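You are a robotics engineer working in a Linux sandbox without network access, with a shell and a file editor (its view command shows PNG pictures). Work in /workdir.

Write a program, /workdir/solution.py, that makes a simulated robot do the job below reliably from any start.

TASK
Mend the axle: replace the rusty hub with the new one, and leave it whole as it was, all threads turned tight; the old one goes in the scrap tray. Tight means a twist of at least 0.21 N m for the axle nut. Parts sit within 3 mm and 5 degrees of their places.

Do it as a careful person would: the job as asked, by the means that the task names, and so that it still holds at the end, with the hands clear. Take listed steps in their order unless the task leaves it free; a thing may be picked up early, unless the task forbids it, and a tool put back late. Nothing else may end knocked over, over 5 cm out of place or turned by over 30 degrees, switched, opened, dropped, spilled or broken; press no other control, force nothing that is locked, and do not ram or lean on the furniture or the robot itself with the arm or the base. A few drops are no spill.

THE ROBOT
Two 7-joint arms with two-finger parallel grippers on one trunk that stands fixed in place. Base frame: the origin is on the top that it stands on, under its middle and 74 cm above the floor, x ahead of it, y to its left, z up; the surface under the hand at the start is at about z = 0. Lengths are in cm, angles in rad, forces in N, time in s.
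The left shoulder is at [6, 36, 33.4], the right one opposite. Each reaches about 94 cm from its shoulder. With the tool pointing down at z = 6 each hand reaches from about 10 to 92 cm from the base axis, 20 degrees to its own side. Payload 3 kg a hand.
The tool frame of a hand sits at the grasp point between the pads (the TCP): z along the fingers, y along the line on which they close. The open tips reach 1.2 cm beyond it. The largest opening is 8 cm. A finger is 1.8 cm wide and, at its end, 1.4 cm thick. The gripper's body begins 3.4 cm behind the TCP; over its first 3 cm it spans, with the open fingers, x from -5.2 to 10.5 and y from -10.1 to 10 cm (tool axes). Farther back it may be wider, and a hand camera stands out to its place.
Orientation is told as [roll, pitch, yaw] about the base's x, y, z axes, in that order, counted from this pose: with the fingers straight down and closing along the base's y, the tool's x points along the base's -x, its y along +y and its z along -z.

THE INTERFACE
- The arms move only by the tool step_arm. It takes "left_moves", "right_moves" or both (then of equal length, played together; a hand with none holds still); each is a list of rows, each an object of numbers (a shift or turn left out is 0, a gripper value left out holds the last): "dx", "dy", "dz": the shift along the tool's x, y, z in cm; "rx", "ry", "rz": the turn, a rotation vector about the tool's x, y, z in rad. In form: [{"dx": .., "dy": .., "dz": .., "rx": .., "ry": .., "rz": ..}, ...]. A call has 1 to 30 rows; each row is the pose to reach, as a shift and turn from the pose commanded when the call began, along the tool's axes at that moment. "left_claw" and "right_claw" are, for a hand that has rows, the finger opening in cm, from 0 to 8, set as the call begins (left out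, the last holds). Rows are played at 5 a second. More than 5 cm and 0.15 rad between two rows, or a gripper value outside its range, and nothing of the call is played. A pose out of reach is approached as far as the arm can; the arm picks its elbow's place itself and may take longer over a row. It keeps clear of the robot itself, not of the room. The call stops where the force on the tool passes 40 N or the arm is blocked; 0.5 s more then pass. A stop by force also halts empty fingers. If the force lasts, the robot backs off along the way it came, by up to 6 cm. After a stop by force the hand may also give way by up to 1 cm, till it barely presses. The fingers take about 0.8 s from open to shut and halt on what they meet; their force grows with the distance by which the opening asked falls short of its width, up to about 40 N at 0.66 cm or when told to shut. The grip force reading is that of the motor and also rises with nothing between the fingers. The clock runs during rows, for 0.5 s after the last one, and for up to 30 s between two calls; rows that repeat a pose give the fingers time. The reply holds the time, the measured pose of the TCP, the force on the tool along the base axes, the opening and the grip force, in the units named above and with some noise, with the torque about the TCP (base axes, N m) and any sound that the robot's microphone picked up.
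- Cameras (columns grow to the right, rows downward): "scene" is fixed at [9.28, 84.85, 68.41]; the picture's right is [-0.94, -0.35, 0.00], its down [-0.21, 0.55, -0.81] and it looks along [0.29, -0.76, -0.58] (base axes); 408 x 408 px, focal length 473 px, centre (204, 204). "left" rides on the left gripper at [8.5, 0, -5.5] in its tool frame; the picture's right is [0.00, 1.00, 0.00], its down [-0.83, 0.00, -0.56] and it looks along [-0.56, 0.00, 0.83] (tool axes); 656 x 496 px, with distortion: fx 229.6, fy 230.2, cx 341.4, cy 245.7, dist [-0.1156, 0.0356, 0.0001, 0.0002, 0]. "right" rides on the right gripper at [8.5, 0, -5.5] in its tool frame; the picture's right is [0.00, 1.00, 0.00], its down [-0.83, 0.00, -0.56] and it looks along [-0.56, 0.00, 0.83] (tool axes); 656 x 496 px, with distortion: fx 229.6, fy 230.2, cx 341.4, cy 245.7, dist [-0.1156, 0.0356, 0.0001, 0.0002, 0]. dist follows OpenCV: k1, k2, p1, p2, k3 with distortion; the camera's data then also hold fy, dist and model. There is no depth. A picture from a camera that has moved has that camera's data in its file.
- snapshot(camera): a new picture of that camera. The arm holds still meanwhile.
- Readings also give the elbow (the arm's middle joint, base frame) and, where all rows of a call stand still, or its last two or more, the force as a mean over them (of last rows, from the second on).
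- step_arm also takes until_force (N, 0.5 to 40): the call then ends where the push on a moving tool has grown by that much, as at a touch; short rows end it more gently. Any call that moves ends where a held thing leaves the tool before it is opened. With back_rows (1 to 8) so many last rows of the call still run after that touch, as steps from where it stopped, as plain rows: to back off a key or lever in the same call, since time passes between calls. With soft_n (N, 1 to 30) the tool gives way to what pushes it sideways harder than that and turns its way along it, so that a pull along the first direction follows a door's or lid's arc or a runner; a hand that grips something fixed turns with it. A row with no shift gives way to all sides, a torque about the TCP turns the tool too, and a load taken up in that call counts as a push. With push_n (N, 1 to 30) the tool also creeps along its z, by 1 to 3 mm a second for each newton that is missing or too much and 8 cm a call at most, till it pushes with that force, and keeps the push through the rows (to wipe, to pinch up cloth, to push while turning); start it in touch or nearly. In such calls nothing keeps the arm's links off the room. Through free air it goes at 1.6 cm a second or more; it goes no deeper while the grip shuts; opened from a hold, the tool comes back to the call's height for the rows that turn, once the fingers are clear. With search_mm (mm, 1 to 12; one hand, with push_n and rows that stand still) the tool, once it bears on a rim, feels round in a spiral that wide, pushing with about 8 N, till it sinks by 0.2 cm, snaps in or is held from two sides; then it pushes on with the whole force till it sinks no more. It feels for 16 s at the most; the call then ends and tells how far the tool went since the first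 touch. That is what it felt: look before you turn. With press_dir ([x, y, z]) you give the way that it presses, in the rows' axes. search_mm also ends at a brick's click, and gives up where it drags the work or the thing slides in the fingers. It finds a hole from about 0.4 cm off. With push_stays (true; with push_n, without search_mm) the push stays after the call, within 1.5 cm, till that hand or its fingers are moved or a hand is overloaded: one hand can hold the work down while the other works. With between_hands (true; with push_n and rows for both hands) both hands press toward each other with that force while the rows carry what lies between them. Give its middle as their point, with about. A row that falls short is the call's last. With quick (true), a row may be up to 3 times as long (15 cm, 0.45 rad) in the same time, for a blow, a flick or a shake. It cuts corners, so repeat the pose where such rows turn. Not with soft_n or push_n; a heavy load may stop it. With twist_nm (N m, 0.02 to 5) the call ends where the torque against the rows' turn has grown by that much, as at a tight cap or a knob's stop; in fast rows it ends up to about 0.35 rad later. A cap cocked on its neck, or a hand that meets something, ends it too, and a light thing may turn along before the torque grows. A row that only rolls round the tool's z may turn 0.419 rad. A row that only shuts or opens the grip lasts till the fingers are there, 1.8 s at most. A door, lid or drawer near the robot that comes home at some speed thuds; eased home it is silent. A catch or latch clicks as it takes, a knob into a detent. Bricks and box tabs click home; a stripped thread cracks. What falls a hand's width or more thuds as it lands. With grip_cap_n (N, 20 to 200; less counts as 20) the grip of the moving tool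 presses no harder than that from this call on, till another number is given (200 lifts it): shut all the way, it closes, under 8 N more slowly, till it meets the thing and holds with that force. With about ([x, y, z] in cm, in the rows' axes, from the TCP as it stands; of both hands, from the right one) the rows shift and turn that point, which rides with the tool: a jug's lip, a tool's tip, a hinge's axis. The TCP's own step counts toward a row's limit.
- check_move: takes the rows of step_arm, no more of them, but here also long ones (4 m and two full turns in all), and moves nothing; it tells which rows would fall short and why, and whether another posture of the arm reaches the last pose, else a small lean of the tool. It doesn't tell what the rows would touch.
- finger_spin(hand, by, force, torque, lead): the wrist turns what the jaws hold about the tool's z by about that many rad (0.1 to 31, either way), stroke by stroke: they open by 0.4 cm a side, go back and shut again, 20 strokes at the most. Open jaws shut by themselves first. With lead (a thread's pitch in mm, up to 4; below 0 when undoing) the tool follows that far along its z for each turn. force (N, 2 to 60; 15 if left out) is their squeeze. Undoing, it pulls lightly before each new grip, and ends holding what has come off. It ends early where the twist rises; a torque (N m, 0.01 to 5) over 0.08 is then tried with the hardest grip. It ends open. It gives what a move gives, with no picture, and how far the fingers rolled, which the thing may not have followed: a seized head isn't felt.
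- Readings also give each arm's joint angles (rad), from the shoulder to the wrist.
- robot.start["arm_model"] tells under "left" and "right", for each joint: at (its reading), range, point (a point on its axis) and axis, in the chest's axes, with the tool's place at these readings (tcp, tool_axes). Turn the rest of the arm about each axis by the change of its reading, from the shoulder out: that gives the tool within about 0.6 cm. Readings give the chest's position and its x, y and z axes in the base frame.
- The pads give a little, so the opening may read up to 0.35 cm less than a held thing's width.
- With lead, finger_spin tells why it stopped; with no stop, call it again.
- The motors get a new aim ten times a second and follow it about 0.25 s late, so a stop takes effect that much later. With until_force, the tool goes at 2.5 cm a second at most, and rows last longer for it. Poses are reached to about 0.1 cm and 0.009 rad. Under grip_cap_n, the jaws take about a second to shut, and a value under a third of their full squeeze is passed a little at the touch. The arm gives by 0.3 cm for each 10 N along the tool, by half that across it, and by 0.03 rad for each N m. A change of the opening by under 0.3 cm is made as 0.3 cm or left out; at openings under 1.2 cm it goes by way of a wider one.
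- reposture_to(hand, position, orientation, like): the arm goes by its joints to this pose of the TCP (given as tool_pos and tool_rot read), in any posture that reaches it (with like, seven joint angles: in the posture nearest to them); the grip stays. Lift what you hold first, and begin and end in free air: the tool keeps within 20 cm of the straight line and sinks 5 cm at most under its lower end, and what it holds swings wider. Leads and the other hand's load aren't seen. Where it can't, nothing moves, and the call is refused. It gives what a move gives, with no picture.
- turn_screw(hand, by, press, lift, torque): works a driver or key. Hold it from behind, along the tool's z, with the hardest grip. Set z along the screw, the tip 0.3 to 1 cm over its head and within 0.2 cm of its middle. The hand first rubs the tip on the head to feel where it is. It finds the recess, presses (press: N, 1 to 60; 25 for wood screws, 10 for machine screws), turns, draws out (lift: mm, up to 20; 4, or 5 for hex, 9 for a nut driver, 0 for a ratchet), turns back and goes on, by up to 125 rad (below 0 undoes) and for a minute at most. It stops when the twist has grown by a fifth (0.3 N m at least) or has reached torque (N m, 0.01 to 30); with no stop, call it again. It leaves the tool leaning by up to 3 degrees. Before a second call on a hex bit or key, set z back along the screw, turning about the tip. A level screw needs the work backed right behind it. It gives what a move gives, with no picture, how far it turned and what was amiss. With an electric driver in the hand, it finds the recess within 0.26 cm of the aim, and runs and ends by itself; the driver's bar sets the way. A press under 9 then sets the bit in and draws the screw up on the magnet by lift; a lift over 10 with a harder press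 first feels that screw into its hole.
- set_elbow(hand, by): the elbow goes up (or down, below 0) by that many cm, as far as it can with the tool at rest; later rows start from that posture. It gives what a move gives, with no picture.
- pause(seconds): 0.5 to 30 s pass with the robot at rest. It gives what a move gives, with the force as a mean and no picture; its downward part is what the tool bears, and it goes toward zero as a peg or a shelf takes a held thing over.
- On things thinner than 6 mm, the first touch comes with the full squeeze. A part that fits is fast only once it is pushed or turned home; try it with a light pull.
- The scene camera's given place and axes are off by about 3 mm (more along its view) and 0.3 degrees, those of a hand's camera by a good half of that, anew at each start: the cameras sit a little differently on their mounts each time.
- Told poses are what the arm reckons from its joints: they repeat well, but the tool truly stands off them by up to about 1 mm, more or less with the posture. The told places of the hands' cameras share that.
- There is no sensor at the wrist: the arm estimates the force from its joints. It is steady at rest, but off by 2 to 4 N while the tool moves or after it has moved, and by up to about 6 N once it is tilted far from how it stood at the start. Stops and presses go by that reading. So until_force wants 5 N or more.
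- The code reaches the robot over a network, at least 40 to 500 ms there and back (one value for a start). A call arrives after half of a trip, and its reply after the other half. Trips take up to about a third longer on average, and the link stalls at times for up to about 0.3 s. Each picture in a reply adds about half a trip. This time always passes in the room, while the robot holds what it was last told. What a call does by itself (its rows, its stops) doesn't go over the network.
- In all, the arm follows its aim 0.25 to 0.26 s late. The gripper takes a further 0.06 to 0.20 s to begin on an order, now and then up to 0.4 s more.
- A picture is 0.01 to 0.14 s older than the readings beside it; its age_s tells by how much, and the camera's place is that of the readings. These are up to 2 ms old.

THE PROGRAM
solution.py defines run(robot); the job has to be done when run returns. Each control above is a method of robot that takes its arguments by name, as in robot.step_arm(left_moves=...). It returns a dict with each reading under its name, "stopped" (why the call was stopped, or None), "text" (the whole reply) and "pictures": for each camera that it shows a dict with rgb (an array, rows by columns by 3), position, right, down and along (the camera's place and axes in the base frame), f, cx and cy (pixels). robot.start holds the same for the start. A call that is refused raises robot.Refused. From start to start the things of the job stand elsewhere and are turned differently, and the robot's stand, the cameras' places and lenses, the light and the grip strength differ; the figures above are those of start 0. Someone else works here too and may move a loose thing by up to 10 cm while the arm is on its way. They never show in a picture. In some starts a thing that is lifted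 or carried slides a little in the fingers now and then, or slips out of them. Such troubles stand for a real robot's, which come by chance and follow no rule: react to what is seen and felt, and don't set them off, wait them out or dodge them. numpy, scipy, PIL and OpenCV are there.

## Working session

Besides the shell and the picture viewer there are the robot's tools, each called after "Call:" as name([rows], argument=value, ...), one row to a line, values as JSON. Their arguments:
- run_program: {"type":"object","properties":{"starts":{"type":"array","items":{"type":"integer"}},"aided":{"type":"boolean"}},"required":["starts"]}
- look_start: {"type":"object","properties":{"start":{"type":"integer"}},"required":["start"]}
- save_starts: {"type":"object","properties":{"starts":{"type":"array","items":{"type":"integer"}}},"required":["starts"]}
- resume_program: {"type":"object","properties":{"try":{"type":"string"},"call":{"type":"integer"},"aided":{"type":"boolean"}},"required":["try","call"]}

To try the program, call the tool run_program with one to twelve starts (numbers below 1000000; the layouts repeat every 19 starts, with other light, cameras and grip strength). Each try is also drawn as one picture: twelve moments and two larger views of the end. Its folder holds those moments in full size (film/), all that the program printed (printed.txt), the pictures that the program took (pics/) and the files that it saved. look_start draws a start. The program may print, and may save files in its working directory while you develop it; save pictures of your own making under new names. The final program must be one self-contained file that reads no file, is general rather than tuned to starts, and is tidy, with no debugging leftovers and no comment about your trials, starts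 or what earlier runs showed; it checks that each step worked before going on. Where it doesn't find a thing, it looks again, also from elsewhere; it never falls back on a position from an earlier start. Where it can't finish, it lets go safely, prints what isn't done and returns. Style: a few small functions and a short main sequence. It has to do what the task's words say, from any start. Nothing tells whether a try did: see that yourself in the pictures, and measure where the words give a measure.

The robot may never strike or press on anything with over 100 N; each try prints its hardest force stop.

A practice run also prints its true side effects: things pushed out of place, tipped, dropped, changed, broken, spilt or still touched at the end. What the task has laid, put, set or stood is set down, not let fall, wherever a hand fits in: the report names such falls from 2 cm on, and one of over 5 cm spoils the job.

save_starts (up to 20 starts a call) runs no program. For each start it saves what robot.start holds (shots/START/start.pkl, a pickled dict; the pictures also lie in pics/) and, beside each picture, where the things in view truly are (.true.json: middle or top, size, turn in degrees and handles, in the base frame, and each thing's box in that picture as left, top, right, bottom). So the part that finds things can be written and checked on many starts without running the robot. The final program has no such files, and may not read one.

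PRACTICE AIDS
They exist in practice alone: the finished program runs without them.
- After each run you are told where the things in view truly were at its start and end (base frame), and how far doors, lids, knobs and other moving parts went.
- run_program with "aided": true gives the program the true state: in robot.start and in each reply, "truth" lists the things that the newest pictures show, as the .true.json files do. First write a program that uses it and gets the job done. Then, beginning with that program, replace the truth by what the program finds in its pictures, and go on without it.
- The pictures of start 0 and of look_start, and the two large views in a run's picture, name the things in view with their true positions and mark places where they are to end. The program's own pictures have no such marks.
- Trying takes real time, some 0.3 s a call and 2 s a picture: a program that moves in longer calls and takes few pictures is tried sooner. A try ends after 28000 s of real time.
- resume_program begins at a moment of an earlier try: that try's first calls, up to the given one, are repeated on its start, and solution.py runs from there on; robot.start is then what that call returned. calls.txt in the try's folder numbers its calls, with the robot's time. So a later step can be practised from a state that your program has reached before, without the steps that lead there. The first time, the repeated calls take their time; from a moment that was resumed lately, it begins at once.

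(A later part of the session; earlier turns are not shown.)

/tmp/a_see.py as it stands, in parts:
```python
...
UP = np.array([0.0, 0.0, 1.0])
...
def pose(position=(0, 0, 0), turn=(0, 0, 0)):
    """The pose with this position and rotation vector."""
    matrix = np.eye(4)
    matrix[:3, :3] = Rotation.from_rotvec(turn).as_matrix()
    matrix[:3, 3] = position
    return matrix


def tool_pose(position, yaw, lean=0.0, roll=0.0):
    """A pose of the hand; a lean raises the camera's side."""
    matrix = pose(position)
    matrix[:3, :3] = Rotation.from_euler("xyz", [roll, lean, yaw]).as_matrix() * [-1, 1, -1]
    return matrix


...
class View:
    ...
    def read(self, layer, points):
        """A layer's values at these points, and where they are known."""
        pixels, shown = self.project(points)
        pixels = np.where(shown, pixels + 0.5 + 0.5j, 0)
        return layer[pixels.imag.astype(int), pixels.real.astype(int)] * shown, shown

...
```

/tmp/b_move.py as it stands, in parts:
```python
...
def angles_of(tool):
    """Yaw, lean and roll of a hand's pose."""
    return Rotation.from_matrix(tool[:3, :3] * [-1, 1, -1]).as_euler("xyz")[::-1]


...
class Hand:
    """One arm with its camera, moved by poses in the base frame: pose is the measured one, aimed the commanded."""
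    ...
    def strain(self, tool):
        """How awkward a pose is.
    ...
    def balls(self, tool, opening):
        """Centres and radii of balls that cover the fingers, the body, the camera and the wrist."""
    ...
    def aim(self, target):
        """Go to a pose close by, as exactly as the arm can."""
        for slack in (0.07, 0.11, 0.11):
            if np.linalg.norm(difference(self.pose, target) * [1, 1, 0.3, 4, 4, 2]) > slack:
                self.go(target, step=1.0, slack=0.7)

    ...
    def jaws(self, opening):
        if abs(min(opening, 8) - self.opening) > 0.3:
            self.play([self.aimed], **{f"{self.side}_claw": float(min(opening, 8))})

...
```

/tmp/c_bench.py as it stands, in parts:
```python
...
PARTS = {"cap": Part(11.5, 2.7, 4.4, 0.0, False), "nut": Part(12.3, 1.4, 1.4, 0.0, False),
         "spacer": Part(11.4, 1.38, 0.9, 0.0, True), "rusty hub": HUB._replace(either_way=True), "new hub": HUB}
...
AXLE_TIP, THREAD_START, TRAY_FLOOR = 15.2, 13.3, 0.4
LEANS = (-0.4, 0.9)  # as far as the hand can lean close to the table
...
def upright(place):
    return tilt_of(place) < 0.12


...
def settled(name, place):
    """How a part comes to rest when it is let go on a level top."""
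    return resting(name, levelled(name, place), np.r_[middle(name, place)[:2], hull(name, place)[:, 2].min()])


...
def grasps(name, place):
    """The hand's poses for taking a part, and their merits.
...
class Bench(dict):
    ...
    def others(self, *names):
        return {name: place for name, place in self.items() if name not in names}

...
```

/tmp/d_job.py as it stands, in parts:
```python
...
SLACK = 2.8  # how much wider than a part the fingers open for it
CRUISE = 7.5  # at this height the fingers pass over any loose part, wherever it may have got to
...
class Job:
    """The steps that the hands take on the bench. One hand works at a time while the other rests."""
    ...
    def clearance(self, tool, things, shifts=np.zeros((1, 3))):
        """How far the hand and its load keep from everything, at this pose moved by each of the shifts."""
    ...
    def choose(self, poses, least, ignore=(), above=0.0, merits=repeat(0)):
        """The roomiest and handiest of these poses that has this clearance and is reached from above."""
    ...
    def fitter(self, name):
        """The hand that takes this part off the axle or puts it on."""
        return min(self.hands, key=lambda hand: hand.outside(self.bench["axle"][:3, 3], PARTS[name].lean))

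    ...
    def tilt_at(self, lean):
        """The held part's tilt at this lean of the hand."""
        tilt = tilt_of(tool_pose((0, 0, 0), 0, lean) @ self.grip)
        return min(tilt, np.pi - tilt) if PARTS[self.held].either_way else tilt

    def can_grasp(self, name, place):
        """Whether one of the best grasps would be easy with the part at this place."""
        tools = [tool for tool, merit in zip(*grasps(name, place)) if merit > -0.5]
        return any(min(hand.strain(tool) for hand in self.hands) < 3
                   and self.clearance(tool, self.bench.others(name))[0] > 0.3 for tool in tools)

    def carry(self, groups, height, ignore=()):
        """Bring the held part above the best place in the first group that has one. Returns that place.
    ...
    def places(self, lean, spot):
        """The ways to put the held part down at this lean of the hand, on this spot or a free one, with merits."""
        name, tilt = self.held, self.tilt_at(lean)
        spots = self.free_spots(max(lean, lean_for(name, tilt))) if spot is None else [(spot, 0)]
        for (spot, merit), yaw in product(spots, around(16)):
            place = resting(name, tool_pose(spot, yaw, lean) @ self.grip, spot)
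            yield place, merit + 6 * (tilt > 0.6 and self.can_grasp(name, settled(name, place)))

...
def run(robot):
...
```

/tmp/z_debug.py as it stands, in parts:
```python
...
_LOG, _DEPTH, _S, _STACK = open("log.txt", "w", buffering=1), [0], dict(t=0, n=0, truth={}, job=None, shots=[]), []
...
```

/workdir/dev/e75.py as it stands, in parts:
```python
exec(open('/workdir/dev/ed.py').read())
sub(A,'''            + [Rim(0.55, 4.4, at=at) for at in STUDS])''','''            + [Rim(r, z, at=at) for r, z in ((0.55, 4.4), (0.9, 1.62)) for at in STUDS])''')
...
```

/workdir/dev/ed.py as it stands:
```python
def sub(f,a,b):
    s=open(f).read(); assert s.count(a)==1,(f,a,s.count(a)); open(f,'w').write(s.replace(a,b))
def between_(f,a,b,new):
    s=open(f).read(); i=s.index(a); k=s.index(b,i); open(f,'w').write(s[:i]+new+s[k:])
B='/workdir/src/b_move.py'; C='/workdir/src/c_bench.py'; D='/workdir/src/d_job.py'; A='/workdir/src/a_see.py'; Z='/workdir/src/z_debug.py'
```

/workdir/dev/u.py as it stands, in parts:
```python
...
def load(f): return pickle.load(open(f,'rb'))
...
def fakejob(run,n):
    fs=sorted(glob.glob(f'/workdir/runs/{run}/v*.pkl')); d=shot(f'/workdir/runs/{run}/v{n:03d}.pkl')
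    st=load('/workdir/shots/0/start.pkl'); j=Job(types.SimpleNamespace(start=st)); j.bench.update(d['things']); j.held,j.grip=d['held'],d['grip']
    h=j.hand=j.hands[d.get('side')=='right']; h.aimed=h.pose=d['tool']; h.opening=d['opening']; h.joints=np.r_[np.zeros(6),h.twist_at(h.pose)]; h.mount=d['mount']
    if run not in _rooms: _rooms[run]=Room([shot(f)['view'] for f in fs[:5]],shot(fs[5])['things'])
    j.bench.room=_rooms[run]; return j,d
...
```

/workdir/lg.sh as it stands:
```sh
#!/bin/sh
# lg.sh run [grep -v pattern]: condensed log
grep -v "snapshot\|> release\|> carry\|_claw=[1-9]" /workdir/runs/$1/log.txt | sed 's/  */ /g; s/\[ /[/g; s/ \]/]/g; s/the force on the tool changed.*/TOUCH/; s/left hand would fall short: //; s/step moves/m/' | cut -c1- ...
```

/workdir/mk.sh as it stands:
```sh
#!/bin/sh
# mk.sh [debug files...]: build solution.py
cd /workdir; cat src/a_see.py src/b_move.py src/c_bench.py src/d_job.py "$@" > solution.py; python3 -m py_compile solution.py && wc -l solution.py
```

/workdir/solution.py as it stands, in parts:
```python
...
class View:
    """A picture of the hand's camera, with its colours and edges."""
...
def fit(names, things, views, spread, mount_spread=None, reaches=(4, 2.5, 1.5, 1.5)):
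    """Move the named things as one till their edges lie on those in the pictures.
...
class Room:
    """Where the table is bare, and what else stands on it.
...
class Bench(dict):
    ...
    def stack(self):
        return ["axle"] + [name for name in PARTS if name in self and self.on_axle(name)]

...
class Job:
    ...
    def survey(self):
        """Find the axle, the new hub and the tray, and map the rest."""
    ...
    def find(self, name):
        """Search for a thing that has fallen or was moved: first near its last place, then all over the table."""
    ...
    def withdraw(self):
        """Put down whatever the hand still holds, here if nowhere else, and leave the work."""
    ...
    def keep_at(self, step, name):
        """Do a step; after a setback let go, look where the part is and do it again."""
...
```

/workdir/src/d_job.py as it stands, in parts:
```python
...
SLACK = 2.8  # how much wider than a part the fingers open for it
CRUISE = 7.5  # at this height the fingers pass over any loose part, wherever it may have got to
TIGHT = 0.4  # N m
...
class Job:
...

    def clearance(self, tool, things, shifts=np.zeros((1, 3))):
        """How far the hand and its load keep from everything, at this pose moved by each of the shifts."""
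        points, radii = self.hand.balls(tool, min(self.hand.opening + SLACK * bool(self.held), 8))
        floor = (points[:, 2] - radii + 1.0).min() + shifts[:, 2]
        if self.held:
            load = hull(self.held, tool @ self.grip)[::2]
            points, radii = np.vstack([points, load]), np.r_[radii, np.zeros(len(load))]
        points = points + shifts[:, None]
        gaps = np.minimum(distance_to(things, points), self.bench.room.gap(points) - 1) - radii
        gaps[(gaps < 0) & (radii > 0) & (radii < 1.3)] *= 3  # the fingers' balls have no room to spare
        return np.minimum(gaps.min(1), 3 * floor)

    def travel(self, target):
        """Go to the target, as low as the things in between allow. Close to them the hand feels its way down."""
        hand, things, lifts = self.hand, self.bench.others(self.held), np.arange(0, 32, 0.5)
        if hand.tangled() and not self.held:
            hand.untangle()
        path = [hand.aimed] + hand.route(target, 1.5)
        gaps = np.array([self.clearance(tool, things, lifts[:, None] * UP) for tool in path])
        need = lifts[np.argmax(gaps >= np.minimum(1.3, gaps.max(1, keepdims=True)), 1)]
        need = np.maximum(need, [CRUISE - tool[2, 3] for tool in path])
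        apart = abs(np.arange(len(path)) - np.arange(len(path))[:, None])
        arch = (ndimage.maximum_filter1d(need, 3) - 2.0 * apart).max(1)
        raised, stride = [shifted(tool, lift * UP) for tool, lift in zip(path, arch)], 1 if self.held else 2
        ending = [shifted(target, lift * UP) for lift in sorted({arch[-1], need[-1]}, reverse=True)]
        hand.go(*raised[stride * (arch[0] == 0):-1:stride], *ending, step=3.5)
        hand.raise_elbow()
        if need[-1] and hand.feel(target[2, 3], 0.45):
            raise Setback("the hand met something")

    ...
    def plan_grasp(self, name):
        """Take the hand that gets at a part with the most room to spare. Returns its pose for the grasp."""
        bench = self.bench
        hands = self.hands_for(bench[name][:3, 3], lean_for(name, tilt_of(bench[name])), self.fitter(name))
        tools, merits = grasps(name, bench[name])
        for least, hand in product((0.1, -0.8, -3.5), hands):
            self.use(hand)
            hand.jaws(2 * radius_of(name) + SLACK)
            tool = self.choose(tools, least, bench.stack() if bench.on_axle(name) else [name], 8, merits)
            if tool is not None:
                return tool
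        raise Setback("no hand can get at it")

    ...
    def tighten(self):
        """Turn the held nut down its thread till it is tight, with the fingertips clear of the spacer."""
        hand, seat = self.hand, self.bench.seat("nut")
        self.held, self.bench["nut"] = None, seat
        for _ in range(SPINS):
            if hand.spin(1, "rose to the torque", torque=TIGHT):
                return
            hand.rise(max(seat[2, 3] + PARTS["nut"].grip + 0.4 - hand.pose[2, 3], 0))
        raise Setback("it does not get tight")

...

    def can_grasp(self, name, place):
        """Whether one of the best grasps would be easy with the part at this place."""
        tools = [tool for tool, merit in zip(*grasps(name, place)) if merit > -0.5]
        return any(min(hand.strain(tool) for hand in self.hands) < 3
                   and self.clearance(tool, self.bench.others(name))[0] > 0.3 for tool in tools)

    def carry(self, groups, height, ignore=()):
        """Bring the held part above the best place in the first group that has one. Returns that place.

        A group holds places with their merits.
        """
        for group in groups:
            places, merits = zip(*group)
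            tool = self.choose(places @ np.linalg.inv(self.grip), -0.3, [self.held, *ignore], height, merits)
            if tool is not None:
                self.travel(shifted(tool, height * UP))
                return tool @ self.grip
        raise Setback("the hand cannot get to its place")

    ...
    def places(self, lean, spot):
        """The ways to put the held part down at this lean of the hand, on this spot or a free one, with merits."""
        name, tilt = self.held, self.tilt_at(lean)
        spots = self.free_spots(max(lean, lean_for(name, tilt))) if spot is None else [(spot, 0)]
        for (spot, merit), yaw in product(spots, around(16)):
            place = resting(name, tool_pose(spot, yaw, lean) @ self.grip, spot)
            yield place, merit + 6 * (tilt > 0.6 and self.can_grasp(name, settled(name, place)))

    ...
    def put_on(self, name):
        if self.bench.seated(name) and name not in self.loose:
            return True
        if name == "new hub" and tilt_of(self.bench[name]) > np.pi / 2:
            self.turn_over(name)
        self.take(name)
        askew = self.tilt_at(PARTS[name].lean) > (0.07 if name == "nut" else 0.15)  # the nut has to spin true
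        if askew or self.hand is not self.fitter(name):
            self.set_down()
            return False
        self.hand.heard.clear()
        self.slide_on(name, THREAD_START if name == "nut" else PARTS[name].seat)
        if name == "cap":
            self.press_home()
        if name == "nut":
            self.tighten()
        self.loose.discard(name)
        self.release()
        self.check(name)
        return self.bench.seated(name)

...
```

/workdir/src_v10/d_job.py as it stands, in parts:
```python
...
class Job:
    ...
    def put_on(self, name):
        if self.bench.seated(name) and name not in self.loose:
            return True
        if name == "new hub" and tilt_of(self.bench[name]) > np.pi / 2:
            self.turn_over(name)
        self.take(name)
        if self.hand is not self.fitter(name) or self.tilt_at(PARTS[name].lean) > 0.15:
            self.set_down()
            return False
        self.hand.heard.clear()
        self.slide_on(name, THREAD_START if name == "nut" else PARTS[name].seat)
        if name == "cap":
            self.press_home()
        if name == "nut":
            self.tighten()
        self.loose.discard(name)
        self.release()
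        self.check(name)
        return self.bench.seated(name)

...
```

```bash
cd /workdir && rm -rf src_v11b && cp -r src src_v11b && python - <<'E'
exec(open('/workdir/dev/ed.py').read())
# clearance for either hand
sub(D,'''    def clearance(self, tool, things, shifts=np.zeros((1, 3))):
        """How far the hand and its load keep from everything, at this pose moved by each of the shifts."""
        points, radii = self.hand.balls(tool, min(self.hand.opening + SLACK * bool(self.held), 8))
''','''    def clearance(self, tool, things, shifts, hand=None):
        """How far the hand and its load keep from everything, at this pose moved by each of the shifts."""
        points, radii = (hand or self.hand).balls(tool, min(self.hand.opening + SLACK * bool(self.held), 8))
''')
between_(D,"    def can_grasp(","    def carry(",'''    def can_grasp(self, name, place):
        """Whether one of the best grasps would be easy with the part at this place; if it stands, for its fitter."""
        hands, things = [self.fitter(name)] if upright(place) else self.hands, self.bench.others(name)
        tools = [tool for tool, merit in zip(*grasps(name, place)) if merit > -0.5]
        return any(hand.strain(tool) < 4 and self.clearance(tool, things, np.outer([0, 4, 8], UP), hand).min() > 0.3
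                   for hand, tool in product(hands, tools))

''')
sub(D,"merit + 6 * (tilt > 0.6 and self.can_grasp(name, settled(name, place)))","merit + 15 * self.can_grasp(name, settled(name, place))")
# the nut: square the hand on the axle instead of taking it again
sub(D,'''        askew = self.tilt_at(PARTS[name].lean) > (0.07 if name == "nut" else 0.15)  # the nut has to spin true
        if askew or self.hand is not self.fitter(name):
''','''        if self.hand is not self.fitter(name) or self.tilt_at(PARTS[name].lean) > 0.15:
''')
sub(D,'''        """Turn the held nut down its thread till it is tight, with the fingertips clear of the spacer."""
        hand, seat = self.hand, self.bench.seat("nut")
        self.held, self.bench["nut"] = None, seat
''','''        """Turn the held nut down its thread till it is tight, with the hand plumb and its tips clear of the spacer."""
        hand, seat = self.hand, self.bench.seat("nut")
        self.held, self.bench["nut"] = None, seat
        if hand.pose[2, 2] > -np.cos(0.05):
            hand.jaws(4.5)
            hand.aim(tool_pose(np.r_[seat[:2, 3], THREAD_START + PARTS["nut"].grip], angles_of(hand.pose)[0]))
''')
# a load is carried as low as before; a last resort for grasps in a corner
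sub(D,'''        need = np.maximum(need, [CRUISE - tool[2, 3] for tool in path])
''','''        if not self.held:
            need = np.maximum(need, [CRUISE - tool[2, 3] for tool in path])
''')
sub(D,"the fingers pass over any loose part, wherever it may have got to","empty fingers pass over any loose part, wherever it may have got to")
sub(D,"product((0.1, -0.8, -3.5), hands)","product((0.1, -0.8, -3.5, -6), hands)")
E
cat > /tmp/sd.py <<'E'
exec(open('/workdir/dev/u.py').read())
from multiprocessing import Pool
Hand.reaches=lambda s,t,a: True
real=Job.can_grasp
def one(run):
    out=[]
    for f in sorted(glob.glob(f'/workdir/runs/{run}/v*.pkl')):
        d=load(f)
        if d['stack'][-1:]!=['set_down'] or d['held'] in (None,'rusty hub'): continue
        j,d=fakejob(run,int(f[-7:-4])); name=j.held; j.hand.joints=np.zeros(7)
        lean=min(np.linspace(*LEANS,131),key=lambda l:j.tilt_at(l)+0.1*abs(l)); r=[]
        t=time.process_time(); P=list(j.places(lean,None)); dt=time.process_time()-t
        ok=[real(j,name,settled(name,p)) for p,m in P]
        for bonus in (-15,0):
            tool=j.choose([p@np.linalg.inv(j.grip) for p,m in P],-0.3,[name],1.5,[m+bonus*o for (p,m),o in zip(P,ok)])
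            r.append(None if tool is None else (tuple(tool[:2,3].round().astype(int).tolist()),bool(real(j,name,settled(name,tool@j.grip))),round(float(j.hand.strain(tool)),1)))
        out.append((run[-3:],f[-7:-4],name,j.hand.side[0],round(dt,1),r))
        if len(out)>=(9 if '227' in run else 4): break
    return out
if __name__=='__main__':
    runs=['052_start227']+[f'047_start{n}' for n in range(200,212)]+[f'046_start{n}' for n in (155,158,159,160,161,176,187)]
    with Pool(2) as p: R=sum(p.map(one,runs),[])
    print(len(R),'cpu max',max(r[4] for r in R),'graspable before/after',[sum(bool(r[5][k] and r[5][k][1]) for r in R) for k in (0,1)])
    for r in R:
        a,b=r[5]
        if not a or not b or a[0]!=b[0] or not b[1]: print(*r)
E
time OMP_NUM_THREADS=1 python /tmp/sd.py
```

```text
70 cpu max 3.3 graspable before/after [63, 70]
227 186 nut l 1.7 [((48, 51), False, 3.8), ((24, -10), True, 2.7)]
227 226 nut l 1.7 [((48, 52), False, 2.1), ((24, -10), True, 6.1)]
227 251 nut l 1.6 [((48, 51), False, 2.1), ((24, -11), True, 5.9)]
227 288 nut l 1.7 [((48, 51), False, 2.0), ((24, -11), True, 5.5)]
227 313 nut l 1.8 [((48, 51), False, 2.1), ((24, -11), True, 6.0)]
227 336 nut l 1.4 [((29, 23), False, 0.8), ((24, -11), True, 0.4)]
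real	2m13.404s
user	3m55.653s
sys	0m1.690s
```

```bash
cd /workdir && ls src dev && cat > src/z_resume240.py <<'E'


# ======== practice only: go on from the state in which try 051_start240 had dropped the hub
def _resume(robot):
    import glob
    job = Job(robot); _S['job'] = job
    def shot(f):
        d = pickle.load(open(f, 'rb')); d['view'] = View(dict(d['pic'], rgb=cv2.imdecode(d['png'], 1)), d['opening'], d['mount'], d['white']); return d
    job.bench.update(pickle.loads(_STATE)['things']); job.bench.room = Room.__new__(Room)
    job.bench.room.__dict__.update({k: v.astype(float) for k, v in pickle.loads(_STATE)['room'].items()})
    job.hand = job.hands[0]
    job.hand.mount[:] = pickle.loads(_STATE)['mount']
    job.find("new hub")
    for name in ("new hub",):
        job.keep_at(job.put_on, name)
    job.withdraw()
_run = _resume
E
cat > /tmp/st.py <<'E'
exec(open('/workdir/dev/u.py').read())
import json,os,zlib,base64
run='/workdir/runs/051_start240/pics/'
ps=[p for p in sorted(glob.glob(run+'*.png')) if not os.path.basename(p).startswith('000')]
def pic(p): return dict(json.load(open(p[:-3]+'json')),rgb=cv2.imread(p)[...,::-1])
white=np.median(pic(run+'000_left.png')['rgb'][450:,150:500],(0,1)); mount=np.zeros(6)
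V=[View(pic(p),8,mount,white/white[1]) for p in ps[:10]]
j=Job(types.SimpleNamespace(start=load('/workdir/shots/0/start.pkl')))
j.hands[1].go=lambda *a:None; j.look_around=lambda s:V[:5]; j.survey(); b=j.bench
b.update(fit(b.stack(),b,V[5:],(0.5,0.07,0.0),[0.17]*3+[0.003]*3,(9,6,4,2.5,1.5,1.5)))
b.update({'spacer':pose((54.9,-11.5,0)),'nut':pose((45.4,-13.2,0)),'cap':pose((48.4,-0.1,0)),'rusty hub':pose((22.5,-9.6,0.4),np.radians(-56)*UP),'new hub':pose((40,20,0))})
print(b['axle'][:3,3],mount)
s=pickle.dumps(dict(things=dict(b),mount=mount,room={k:v.astype(np.float16) for k,v in b.room.__dict__.items()}))
open('/workdir/src/z_state.py','w').write("\nimport zlib,base64\n_STATE=zlib.decompress(base64.b64decode(%r))\n"%base64.b64encode(zlib.compress(s)))
E
python /tmp/st.py && ./mk.sh src/z_debug.py src/z_state.py src/z_resume240.py && ls -la solution.py
```

```text
dev:
base.py
bench.py
caps.pkl
capsets.py
col.py
col2.py
dump.py
e1.py
e10.py
e11.py
e12.py
e13.py
e2.py
e3.py
e4.py
e40.py
e41.py
e42.py
e43.py
e5.py
e50.py
e51.py
e52.py
e53.py
e54.py
e6.py
e7.py
e70.py
e71.py
e72.py
e73.py
e74.py
e75.py
e8.py
e9.py
ed.py
geo.py
gone.py
groups.pkl
groups.py
last.pkl
mont.py
nutfeat.pkl
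nutrows.pkl
overhang.py
sides.pkl
sides.py
t1.py
t10.py
t11.py
t12.py
t13.py
t14.py
t15.py
t16.py
t17.py
t18.py
t19.py
t2.py
t20.py
t21.py
t22.py
t23.py
t24.py
t25.py
t26.py
t27.py
t28.py
t29.py
t3.py
t30.py
t31.py
t32.py
t33.py
t34.py
t4.py
t40.py
t41.py
t42.py
t43.py
t44.py
t45.py
t46.py
t47.py
t48.py
t49.py
t5.py
t50.py
t51.py
t52.py
t53.py
t54.py
t55.py
t56.py
t57.py
t6.py
t60.py
t61.py
t62.py
t63.py
t64.py
t65.py
t66.py
t67.py
t7.py
t8.py
t9.py
u.py
z1.py

src:
a_see.py
b_move.py
c_bench.py
d_job.py
x_capdata.py
x_data.py
x_flip.py
x_hub.py
x_resume.py
x_right.py
y_drops.py
z_debug.py
[35.09 14.    0.02] [ 0.03 -0.01  0.16  0.    0.   -0.  ]
1509 solution.py
-rw-r--r-- 1 agent agent 271090 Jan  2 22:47 solution.py
```

Call:
resume_program(try="051_start240", call=195, aided=false)

```text
start 240: the program crashed; ended at 575 s after 0 calls; force stops 0; side effects: none; picture: runs/053_start240/film.png
truly, at the start (base frame, cm): new hub middle [38.2, 48.4, 2.6], turned 155.0 degrees; dust cap middle [35.0, 14.0, 13.7], turned -90.0 degrees; rusty hub middle [35.0, 14.0, 8.8], turned -90.0 degrees; scrap tray top [22.5, -9.5, 0.4], turned -84.0 degrees; wheel hub leaflet middle [60.0, 42.1, 13.3], turned -92.0 degrees
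truly, at the end (base frame, cm): new hub middle [47.5, 29.6, 2.6], turned -60.0 degrees; thrust spacer middle [54.9, -11.5, 0.5], turned -56.0 degrees; axle nut middle [45.4, -13.2, 0.7], turned -86.0 degrees; dust cap middle [48.4, -0.1, 2.2], turned -79.0 degrees; rusty hub middle [22.5, -9.6, 3.0], turned -56.0 degrees; scrap tray top [22.5, -9.5, 0.4], turned -84.0 degrees; wheel hub leaflet middle [62.9, 42.7, 13.3], turned -87.0 degrees
Traceback (most recent call last):
  File "solution.py", line 1488, in run
    try: _run(_Robot(robot))
         ~~~~^^^^^^^^^^^^^^^
  File "solution.py", line 1498, in _resume
    job = Job(robot); _S['job'] = job
  File "solution.py", line 913, in __init__
    self.hands = [Hand(robot, "left"), Hand(robot, "right")]
                  ~~~~^^^^^^^^^^^^^^^
  File "solution.py", line 449, in __init__
    self.white = np.median(robot.start["pictures"][side]["rgb"][450:, 150:500], (0, 1))  # the gripper's body
                           ~~~~~~~~~~~~~~~~~~~~~~~^^^^^^
KeyError: 'left'
```

```bash
cd /workdir && python - <<'E'
exec(open('/workdir/dev/ed.py').read())
sub('/workdir/src/z_resume240.py',"    job = Job(robot); _S['job'] = job\n","    robot.start['pictures'] = {s: robot._r.snapshot(camera=s)['pictures'][s] for s in ('left', 'right')}\n    job = Job(robot); _S['job'] = job\n")
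E
./mk.sh src/z_debug.py src/z_state.py src/z_resume240.py
```

```text
1510 solution.py
```

Call:
resume_program(try="051_start240", call=195, aided=false)

```text
start 240: the program ran to its end; ended at 823 s after 102 calls; force stops 0; side effects: none; picture: runs/054_start240/film.png
truly, at the start (base frame, cm): new hub middle [38.2, 48.4, 2.6], turned 155.0 degrees; dust cap middle [35.0, 14.0, 13.7], turned -90.0 degrees; rusty hub middle [35.0, 14.0, 8.8], turned -90.0 degrees; scrap tray top [22.5, -9.5, 0.4], turned -84.0 degrees; wheel hub leaflet middle [60.0, 42.1, 13.3], turned -92.0 degrees
truly, at the end (base frame, cm): new hub middle [35.0, 14.0, 8.8], turned -90.0 degrees; thrust spacer middle [54.9, -11.5, 0.5], turned -56.0 degrees; axle nut middle [45.4, -13.2, 0.7], turned -86.0 degrees; dust cap middle [48.4, -0.1, 2.2], turned -79.0 degrees; rusty hub middle [22.5, -9.6, 3.0], turned -56.0 degrees; scrap tray top [22.5, -9.5, 0.4], turned -84.0 degrees; scrap tray middle [22.5, -9.5, 1.8], turned -84.0 degrees; wheel hub leaflet middle [62.9, 42.7, 13.3], turned -87.0 degrees
```

```bash
cd /workdir && cat > src/z_lean.py <<'E'


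# ======== practice only: take the loose nut with a leaning hand
_grasps = grasps
def grasps(name, place):
    tools, merits = _grasps(name, place)
    j = _S['job']
    if name == "nut" and _STACK[:2] == ['put_on', 'take'] and j.bench['axle'][0, 3] > 32:
        want = 0.12 if j.bench['axle'][1, 3] > 10 else -0.14
        keep = [i for i, t in enumerate(tools) if abs(angles_of(t)[1] - want) < 0.01]
        return [tools[i] for i in keep], np.zeros(len(keep))
    return tools, merits
E
./mk.sh src/z_debug.py src/z_lean.py
```

```text
1501 solution.py
```

Call:
run_program(starts=[227,228,230], aided=false)

```text
start 227: the program ran to its end; ended at 743 s after 212 calls; force stops 0; side effects: none; picture: runs/055_start227/film.png
truly, at the start (base frame, cm): new hub middle [11.1, 19.0, 2.6], turned -7.0 degrees; dust cap middle [30.0, 4.0, 13.7], turned -90.0 degrees; rusty hub middle [30.0, 4.0, 8.8], turned -90.0 degrees; scrap tray top [38.4, -17.6, 0.4], turned -87.0 degrees; wheel hub leaflet middle [52.6, 18.4, 13.3], turned -76.0 degrees; rust loosener can middle [63.0, -39.0, 11.0], turned -110.0 degrees
truly, at the end (base frame, cm): new hub middle [30.0, 4.0, 8.8], turned -92.0 degrees; dust cap middle [30.0, 4.0, 13.7], turned -79.0 degrees; rusty hub middle [37.9, -17.6, 3.0], turned -122.0 degrees; scrap tray top [38.4, -17.6, 0.4], turned -87.0 degrees; wheel hub leaflet middle [52.6, 18.4, 13.3], turned -76.0 degrees; scrap tray middle [38.4, -17.6, 1.8], turned -87.0 degrees
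The axle is mended.

start 228: the program ran to its end; ended at 722 s after 214 calls; force stops 0; side effects: none; picture: runs/055_start228/film.png
truly, at the start (base frame, cm): new hub middle [38.3, 37.5, 2.6], turned 101.0 degrees; dust cap middle [35.0, 14.0, 13.7], turned -90.0 degrees; rusty hub middle [35.0, 14.0, 8.8], turned -90.0 degrees; scrap tray top [26.4, -10.0, 0.4], turned -105.0 degrees; wheel hub leaflet middle [62.7, 27.0, 13.3], turned -88.0 degrees; rust loosener can middle [68.0, -29.0, 11.0], turned -110.0 degrees
truly, at the end (base frame, cm): new hub middle [35.0, 14.0, 8.8], turned 88.0 degrees; dust cap middle [35.0, 14.0, 13.7], turned -79.0 degrees; rusty hub middle [26.4, -10.0, 3.0], turned -78.0 degrees; scrap tray top [26.4, -10.0, 0.4], turned -105.0 degrees; wheel hub leaflet middle [62.7, 27.0, 13.3], turned -88.0 degrees; scrap tray middle [26.4, -10.0, 1.8], turned -105.0 degrees
The axle is mended.

start 230: the program ran to its end; ended at 764 s after 244 calls; force stops 0; side effects: none; picture: runs/055_start230/film.png
truly, at the start (base frame, cm): new hub middle [39.6, 33.0, 2.6], turned -24.0 degrees; dust cap middle [35.0, 9.0, 13.7], turned -90.0 degrees; rusty hub middle [35.0, 9.0, 8.8], turned -90.0 degrees; scrap tray top [42.3, -19.9, 0.4], turned -56.0 degrees; wheel hub leaflet middle [62.2, 38.3, 13.3], turned -91.0 degrees; scrap tray middle [42.3, -19.9, 1.8], turned -56.0 degrees
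truly, at the end (base frame, cm): new hub middle [35.0, 9.0, 8.8], turned -1.0 degrees; dust cap middle [35.0, 9.0, 13.7], turned -79.0 degrees; rusty hub middle [42.3, -20.0, 3.0], turned -146.0 degrees; scrap tray top [42.3, -19.9, 0.4], turned -56.0 degrees; scrap tray middle [42.3, -19.9, 1.8], turned -56.0 degrees; wheel hub leaflet middle [62.2, 38.3, 13.3], turned -91.0 degrees
nut: it slipped out of the fingers
The axle is mended.
```

```bash
cd /workdir && for r in 227 228 230; do ./lg.sh 055_start$r 170 | awk '/> put_on nut/{p=1} /> put_on cap/{p=0} p' | grep "_claw=0\|fing\|TOUCH\|< put\|SETBACK\|m=[2-4] " | sed 's/ q \[[^]]*\]//; s/ cpu.*//' | tail -12 | cut -c1-150; echo; done; ./mk.sh && awk 'length>120' solution.py | wc -l && rm -rf src_v12 && cp -r src src_v12 && md5sum solution.py && (python -m pyflakes solution.py 2>/dev/null; true)
```

```text
172 512.8 m=2 [24.06 -10.49 4.57] [0. 0.01 -2.55] F [0. 0. -1.] op 5.8 
175 516.7 m=1 _claw=0 [24.05 -10.47 1.42] [0. 0.01 -2.55] F [-1. 0. 1.] op 2.94 
176 517.9 m=3 [24.03 -10.49 2.92] [0. 0.01 -2.55] F [-0. 0. -1.] op 2.94 
180 524.6 m=2 [29.95 4.06 17.16] [-0. 0.01 -1.1] F [-0. -1. 0.] op 2.94 
181 527.4 m=12 force=8 [29.97 4.05 14.61] [0. 0.01 -1.1] F [-0. 0. -1.] op 2.94 TOUCH
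182 594.4 fing by=25 orque=0.4 [29.94 4.02 14.17] [-0.01 -0.01 2.2] F [0. 0. -1.] op 4.55 fingers rolled: 18.675 
183 595.4 m=2 [29.94 4.02 14.17] [-0.01 -0.01 2.2] F [0. 0. -1.] op 4.55 
184 660.4 fing by=25 orque=0.4 [29.98 3.98 13.8] [-0. 0. 2.2] F [1. 1. -1.] op 4.55 fingers rolled: 15.708 
185 661.4 m=2 [29.98 4.01 14.09] [-0. 0. 2.2] F [0. 0. -1.] op 4.55 
186 696.1 fing by=25 orque=0.4 [29.99 3.96 13.92] [0. 0. -1.19] F [-1. 0. -2.] op 4.55 fingers rolled: 3.211 the twist at the wrist rose 
189 699.0 < put_on nut True at [29.9 4.15 13.12] yaw 23 tilt 0

176 500.1 m=2 [45.5 -20.08 1.51] [0.01 0.12 -0.98] F [-1. -0. 0.] op 5.83 
177 501.3 m=1 _claw=0 [45.51 -20.07 1.51] [0.01 0.12 -0.98] F [-1. -0. 0.] op 2.95 
178 502.5 m=3 [45.57 -20.07 3.] [0.01 0.12 -0.98] F [1. -1. -1.] op 2.95 
183 512.2 m=2 [35.13 13.97 17.24] [0. 0.12 -0.72] F [-2. -1. -0.] op 2.95 
184 514.8 m=11 force=8 [35.04 14. 14.73] [0. 0.12 -0.72] F [-1. -0. -2.] op 2.95 TOUCH
186 517.0 m=3 [35.11 13.95 14.8] [0. 0. -0.72] F [-1. 0. -1.] op 4.45 
187 584.7 fing by=25 orque=0.4 [35.01 14.01 14.25] [0.01 0.01 2.23] F [-2. 1. -1.] op 4.55 fingers rolled: 19.024 
188 585.7 m=2 [35.01 14.01 14.25] [0.01 0.01 2.23] F [-2. 1. -1.] op 4.55 
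189 650.1 fing by=25 orque=0.4 [35.03 14.01 13.81] [0.01 -0.01 2.23] F [-1. -0. -0.] op 4.55 fingers rolled: 15.708 
190 651.1 m=2 [35.02 14. 14.07] [0.01 -0.01 2.23] F [-2. -1. -1.] op 4.55 
191 686.3 fing by=25 orque=0.4 [34.96 14.05 13.92] [-0.01 0. -1.23] F [-1. 1. 0.] op 4.55 fingers rolled: 3.211 the twist at the wrist r
194 689.3 < put_on nut True at [35.03 14. 12.99] yaw 21 tilt 0

206 547.8 m=2 [40.74 49.02 1.63] [0. -0.14 0.2] F [2. 1. 0.] op 5.83 
207 549.0 m=1 _claw=0 [40.69 48.93 1.63] [0. -0.14 0.2] F [2. 1. 0.] op 2.94 
208 550.2 m=3 [40.73 48.9 3.18] [0. -0.14 0.2] F [2. 0. -1.] op 2.94 
213 560.4 m=2 [34.9 9.02 17.32] [0. -0.14 -0.72] F [0. -0. -0.] op 2.94 
214 563.2 m=12 force=8 [34.89 9.06 14.79] [0. -0.14 -0.72] F [1. 1. 1.] op 2.94 TOUCH
216 565.5 m=3 [34.98 8.96 14.78] [0. 0.01 -0.72] F [1. 0. 0.] op 4.53 
217 632.6 fing by=25 orque=0.4 [34.98 8.97 14.34] [-0. 0.01 2.24] F [-0. 0. 0.] op 4.56 fingers rolled: 19.024 
218 633.6 m=2 [34.98 8.97 14.35] [-0. 0.01 2.24] F [-0. 0. 0.] op 4.56 
219 699.6 fing by=25 orque=0.4 [34.92 9.04 13.96] [-0. 0.01 2.24] F [1. -2. -1.] op 4.56 fingers rolled: 15.708 
220 700.6 m=2 [34.92 9.02 14.05] [-0. 0.01 2.24] F [1. -1. -1.] op 4.56 
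221 726.3 fing by=25 orque=0.4 [34.88 9.01 13.95] [0.01 0. -2.89] F [0. 1. 1.] op 4.56 fingers rolled: 2.356 the twist at the wrist rose 
224 729.3 < put_on nut True at [35.06 9.05 13.07] yaw -16 tilt 0

1418 solution.py
0
1738367402c9a55dda5a8e1d78aec806  solution.py
```

Call:
run_program(starts=[246,247,248,249,250,251,252,253,254,255,256,257], aided=false)

```text
start 246: the program ran to its end; ended at 756 s after 208 calls; force stops 1, the hardest at 40 N; side effects: none; picture: runs/056_start246/film.png
truly, at the start (base frame, cm): new hub middle [11.1, 19.0, 2.6], turned -7.0 degrees; dust cap middle [30.0, 4.0, 13.7], turned -90.0 degrees; rusty hub middle [30.0, 4.0, 8.8], turned -90.0 degrees; scrap tray top [38.4, -17.6, 0.4], turned -87.0 degrees; wheel hub leaflet middle [52.6, 18.4, 13.3], turned -76.0 degrees; rust loosener can middle [63.0, -39.0, 11.0], turned -110.0 degrees; scrap tray middle [38.4, -17.6, 1.8], turned -87.0 degrees; brake cleaner can middle [64.0, -48.0, 9.8], turned -78.0 degrees
truly, at the end (base frame, cm): new hub middle [30.0, 4.0, 8.8], turned -94.0 degrees; dust cap middle [30.0, 4.0, 13.7], turned -34.0 degrees; rusty hub middle [38.4, -17.6, 3.0], turned -123.0 degrees; scrap tray top [38.4, -17.6, 0.4], turned -87.0 degrees; wheel hub leaflet middle [52.6, 18.4, 13.3], turned -76.0 degrees; scrap tray middle [38.4, -17.6, 1.8], turned -87.0 degrees
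The axle is mended.

start 247: the program ran to its end; ended at 825 s after 237 calls; force stops 0; side effects: none; picture: runs/056_start247/film.png
truly, at the start (base frame, cm): new hub middle [38.3, 37.5, 2.6], turned 101.0 degrees; dust cap middle [35.0, 14.0, 13.7], turned -90.0 degrees; rusty hub middle [35.0, 14.0, 8.8], turned -90.0 degrees; scrap tray top [26.4, -10.0, 0.4], turned -105.0 degrees; wheel hub leaflet middle [62.7, 27.0, 13.3], turned -88.0 degrees
truly, at the end (base frame, cm): new hub middle [35.0, 14.0, 8.8], turned 91.0 degrees; dust cap middle [35.0, 14.0, 13.7], turned -78.0 degrees; rusty hub middle [26.4, -9.9, 3.0], turned -80.0 degrees; scrap tray top [26.4, -10.0, 0.4], turned -105.0 degrees; wheel hub leaflet middle [62.7, 27.0, 13.3], turned -88.0 degrees; scrap tray middle [26.4, -10.0, 1.8], turned -105.0 degrees
nut: it does not turn as it should (it turns too hard, or the strokes slip, at about 1.03 N m)
nut: it does not turn as it should (it turns too hard, or the strokes slip, at about 1.12 N m)
The axle is mended.

start 248: the program ran to its end; ended at 789 s after 228 calls; force stops 0; side effects: none; picture: runs/056_start248/film.png
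truly, at the start (base frame, cm): new hub middle [26.6, 41.8, 2.6], turned -60.0 degrees; dust cap middle [30.0, 9.0, 13.7], turned -90.0 degrees; rusty hub middle [30.0, 9.0, 8.8], turned -90.0 degrees; wheel hub leaflet middle [52.1, 39.7, 13.3], turned -86.0 degrees
truly, at the end (base frame, cm): new hub middle [30.0, 9.0, 8.8], turned -91.0 degrees; dust cap middle [30.0, 9.0, 13.7], turned -101.0 degrees; rusty hub middle [19.2, -15.3, 3.0], turned -35.0 degrees; scrap tray top [19.1, -15.2, 0.4], turned -118.0 degrees; scrap tray middle [19.1, -15.2, 1.8], turned -118.0 degrees; wheel hub leaflet middle [52.1, 39.7, 13.3], turned -86.0 degrees
The axle is mended.

start 249: the program ran to its end; ended at 1098 s after 338 calls; force stops 0; side effects: none; picture: runs/056_start249/film.png
truly, at the start (base frame, cm): new hub middle [39.6, 33.0, 2.6], turned -24.0 degrees; dust cap middle [35.0, 9.0, 13.7], turned -90.0 degrees; rusty hub middle [35.0, 9.0, 8.8], turned -90.0 degrees; scrap tray top [42.3, -19.9, 0.4], turned -56.0 degrees; rust loosener can middle [68.0, -34.0, 11.0], turned -110.0 degrees; wheel hub leaflet middle [62.2, 38.3, 13.3], turned -91.0 degrees; scrap tray middle [42.3, -19.9, 1.8], turned -56.0 degrees; brake cleaner can middle [69.0, -43.0, 9.8], turned -78.0 degrees
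truly, at the end (base frame, cm): new hub middle [35.0, 9.0, 8.8], turned -91.0 degrees; dust cap middle [35.0, 9.0, 13.7], turned -79.0 degrees; rusty hub middle [42.5, -19.9, 3.0], turned -78.0 degrees; scrap tray top [42.3, -19.9, 0.4], turned -56.0 degrees; scrap tray middle [42.3, -19.9, 1.8], turned -56.0 degrees
nut: it slipped out of the fingers
new hub: it slipped out of the fingers
The axle is mended.

start 250: the program ran to its end; ended at 690 s after 208 calls; force stops 0; side effects: none; picture: runs/056_start250/film.png
truly, at the start (base frame, cm): new hub middle [24.3, 32.6, 2.6], turned -122.0 degrees; dust cap middle [30.0, 9.0, 13.7], turned -90.0 degrees; rusty hub middle [30.0, 9.0, 8.8], turned -90.0 degrees; scrap tray top [41.4, -12.4, 0.4], turned -96.0 degrees; wheel hub leaflet middle [52.3, 32.9, 13.3], turned -85.0 degrees; scrap tray middle [41.4, -12.4, 1.8], turned -96.0 degrees; rust loosener can middle [63.0, -34.0, 11.0], turned -110.0 degrees; brake cleaner can middle [64.0, -43.0, 9.8], turned -78.0 degrees
truly, at the end (base frame, cm): new hub middle [30.0, 9.0, 8.8], turned 178.0 degrees; dust cap middle [30.0, 9.0, 13.7], turned -79.0 degrees; rusty hub middle [41.5, -12.4, 3.0], turned -80.0 degrees; scrap tray top [41.4, -12.4, 0.4], turned -96.0 degrees; scrap tray middle [41.4, -12.4, 1.8], turned -96.0 degrees; wheel hub leaflet middle [52.3, 32.9, 13.3], turned -85.0 degrees
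The axle is mended.

start 251: the program ran to its end; ended at 734 s after 224 calls; force stops 0; side effects: none; picture: runs/056_start251/film.png
truly, at the start (base frame, cm): new hub middle [38.5, 22.7, 2.6], turned 46.0 degrees; dust cap middle [35.0, 4.0, 13.7], turned -90.0 degrees; rusty hub middle [35.0, 4.0, 8.8], turned -90.0 degrees; scrap tray top [31.2, -23.7, 0.4], turned -57.0 degrees; rust loosener can middle [68.0, -39.0, 11.0], turned -110.0 degrees; wheel hub leaflet middle [59.4, 27.6, 13.3], turned -88.0 degrees; brake cleaner can middle [69.0, -48.0, 9.8], turned -78.0 degrees; oil bottle middle [68.0, -69.0, 11.2], turned -82.0 degrees
truly, at the end (base frame, cm): new hub middle [35.0, 4.0, 8.8], turned 91.0 degrees; dust cap middle [35.0, 4.0, 13.7], turned -102.0 degrees; rusty hub middle [31.3, -23.8, 3.0], turned 12.0 degrees; scrap tray top [31.2, -23.7, 0.4], turned -57.0 degrees; scrap tray middle [31.2, -23.7, 1.8], turned -57.0 degrees; wheel hub leaflet middle [59.4, 27.6, 13.3], turned -88.0 degrees
spacer: it is no longer there
The axle is mended.

start 252: the program ran to its end; ended at 777 s after 236 calls; force stops 0; side effects: none; picture: runs/056_start252/film.png
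truly, at the start (base frame, cm): new hub middle [44.6, 18.3, 2.6], turned -105.0 degrees; dust cap middle [27.6, 6.4, 13.7], turned -135.0 degrees; rusty hub middle [27.6, 6.4, 8.8], turned -135.0 degrees; scrap tray top [24.2, -17.2, 0.4], turned -100.0 degrees; wheel hub leaflet middle [63.6, 4.7, 13.3], turned -133.0 degrees
truly, at the end (base frame, cm): new hub middle [27.6, 6.4, 8.8], turned -45.0 degrees; dust cap middle [27.6, 6.4, 13.7], turned -121.0 degrees; rusty hub middle [24.2, -17.3, 3.0], turned -145.0 degrees; scrap tray top [24.2, -17.2, 0.4], turned -100.0 degrees; scrap tray middle [24.2, -17.2, 1.8], turned -100.0 degrees; wheel hub leaflet middle [63.6, 4.7, 13.3], turned -133.0 degrees; rust loosener can middle [20.5, -47.4, 11.0], turned -155.0 degrees; brake cleaner can middle [14.8, -54.4, 9.8], turned -123.0 degrees
The axle is mended.

start 253: the program ran to its end; ended at 773 s after 225 calls; force stops 0; side effects: none; picture: runs/056_start253/film.png
truly, at the start (base frame, cm): new hub middle [35.5, 29.2, 2.6], turned -89.0 degrees; dust cap middle [30.0, 9.0, 13.7], turned -90.0 degrees; rusty hub middle [30.0, 9.0, 8.8], turned -90.0 degrees; scrap tray top [25.2, -15.8, 0.4], turned -60.0 degrees; wheel hub leaflet middle [57.4, 33.7, 13.3], turned -96.0 degrees; rust loosener can middle [63.0, -34.0, 11.0], turned -110.0 degrees; brake cleaner can middle [64.0, -43.0, 9.8], turned -78.0 degrees
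truly, at the end (base frame, cm): new hub middle [30.0, 9.0, 8.8], turned -89.0 degrees; dust cap middle [30.0, 9.0, 13.7], turned -101.0 degrees; rusty hub middle [25.3, -15.7, 3.0], turned -57.0 degrees; scrap tray top [25.2, -15.8, 0.4], turned -60.0 degrees; scrap tray middle [25.2, -15.8, 1.8], turned -60.0 degrees; wheel hub leaflet middle [57.4, 33.7, 13.3], turned -96.0 degrees
The axle is mended.

start 254: the program ran to its end; ended at 808 s after 266 calls; force stops 0; side effects: none; picture: runs/056_start254/film.png
truly, at the start (base frame, cm): new hub middle [29.5, 34.3, 2.6], turned 39.0 degrees; dust cap middle [30.0, 9.0, 13.7], turned -90.0 degrees; rusty hub middle [30.0, 9.0, 8.8], turned -90.0 degrees; scrap tray top [35.9, -15.4, 0.4], turned -102.0 degrees; wheel hub leaflet middle [55.4, 32.7, 13.3], turned -94.0 degrees; rust loosener can middle [63.0, -34.0, 11.0], turned -110.0 degrees; scrap tray middle [35.9, -15.4, 1.8], turned -102.0 degrees; brake cleaner can middle [64.0, -43.0, 9.8], turned -78.0 degrees
truly, at the end (base frame, cm): new hub middle [30.0, 9.0, 8.8], turned -92.0 degrees; dust cap middle [30.0, 9.0, 13.7], turned -77.0 degrees; rusty hub middle [36.1, -15.3, 3.0], turned -125.0 degrees; scrap tray top [35.9, -15.4, 0.4], turned -102.0 degrees; scrap tray middle [35.9, -15.4, 1.8], turned -102.0 degrees; wheel hub leaflet middle [55.4, 32.7, 13.3], turned -94.0 degrees
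new hub: it is no longer there
The axle is mended.

start 255: the program ran to its end; ended at 709 s after 202 calls; force stops 0; side effects: none; picture: runs/056_start255/film.png
truly, at the start (base frame, cm): new hub middle [17.5, 20.6, 2.6], turned 36.0 degrees; dust cap middle [35.0, 14.0, 13.7], turned -90.0 degrees; rusty hub middle [35.0, 14.0, 8.8], turned -90.0 degrees; scrap tray top [32.5, -15.8, 0.4], turned -91.0 degrees; wheel hub leaflet middle [61.5, 40.9, 13.3], turned -83.0 degrees; rust loosener can middle [68.0, -29.0, 11.0], turned -110.0 degrees; scrap tray middle [32.5, -15.8, 1.8], turned -91.0 degrees
truly, at the end (base frame, cm): new hub middle [35.0, 14.0, 8.8], turned 91.0 degrees; dust cap middle [35.0, 14.0, 13.7], turned -9.0 degrees; rusty hub middle [32.6, -15.9, 3.0], turned -148.0 degrees; scrap tray top [32.5, -15.8, 0.4], turned -91.0 degrees; scrap tray middle [32.5, -15.8, 1.8], turned -91.0 degrees; wheel hub leaflet middle [61.5, 40.9, 13.3], turned -83.0 degrees
The axle is mended.

start 256: the program ran to its end; ended at 870 s after 252 calls; force stops 0; side effects: none; picture: runs/056_start256/film.png
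truly, at the start (base frame, cm): new hub middle [33.5, 40.9, 2.6], turned 100.0 degrees; dust cap middle [30.0, 19.0, 13.7], turned -90.0 degrees; rusty hub middle [30.0, 19.0, 8.8], turned -90.0 degrees; wheel hub leaflet middle [56.3, 30.8, 13.3], turned -89.0 degrees
truly, at the end (base frame, cm): new hub middle [30.0, 19.0, 8.8], turned -93.0 degrees; dust cap middle [30.0, 19.0, 13.7], turned -57.0 degrees; rusty hub middle [19.7, -10.2, 3.0], turned -56.0 degrees; wheel hub leaflet middle [56.3, 30.8, 13.3], turned -89.0 degrees; scrap tray middle [19.9, -10.1, 1.8], turned -121.0 degrees
new hub: the hand cannot get to its place
The axle is mended.

start 257: the program ran to its end; ended at 821 s after 253 calls; force stops 0; side effects: none; picture: runs/056_start257/film.png
truly, at the start (base frame, cm): new hub middle [15.7, 11.3, 2.6], turned 114.0 degrees; dust cap middle [35.0, 4.0, 13.7], turned -90.0 degrees; rusty hub middle [35.0, 4.0, 8.8], turned -90.0 degrees; scrap tray top [27.1, -25.7, 0.4], turned -72.0 degrees; rust loosener can middle [68.0, -39.0, 11.0], turned -110.0 degrees; brake cleaner can middle [69.0, -48.0, 9.8], turned -78.0 degrees; wheel hub leaflet middle [53.1, 39.7, 13.3], turned -76.0 degrees; oil bottle middle [68.0, -69.0, 11.2], turned -82.0 degrees
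truly, at the end (base frame, cm): new hub middle [35.0, 4.0, 8.8], turned 89.0 degrees; dust cap middle [35.0, 4.0, 13.7], turned -101.0 degrees; rusty hub middle [27.2, -25.7, 3.0], turned -102.0 degrees; scrap tray top [27.1, -25.7, 0.4], turned -72.0 degrees; scrap tray middle [27.1, -25.7, 1.8], turned -72.0 degrees; wheel hub leaflet middle [53.1, 39.7, 13.3], turned -76.0 degrees
nut: it slipped out of the fingers
new hub: it slipped out of the fingers
The axle is mended.
```

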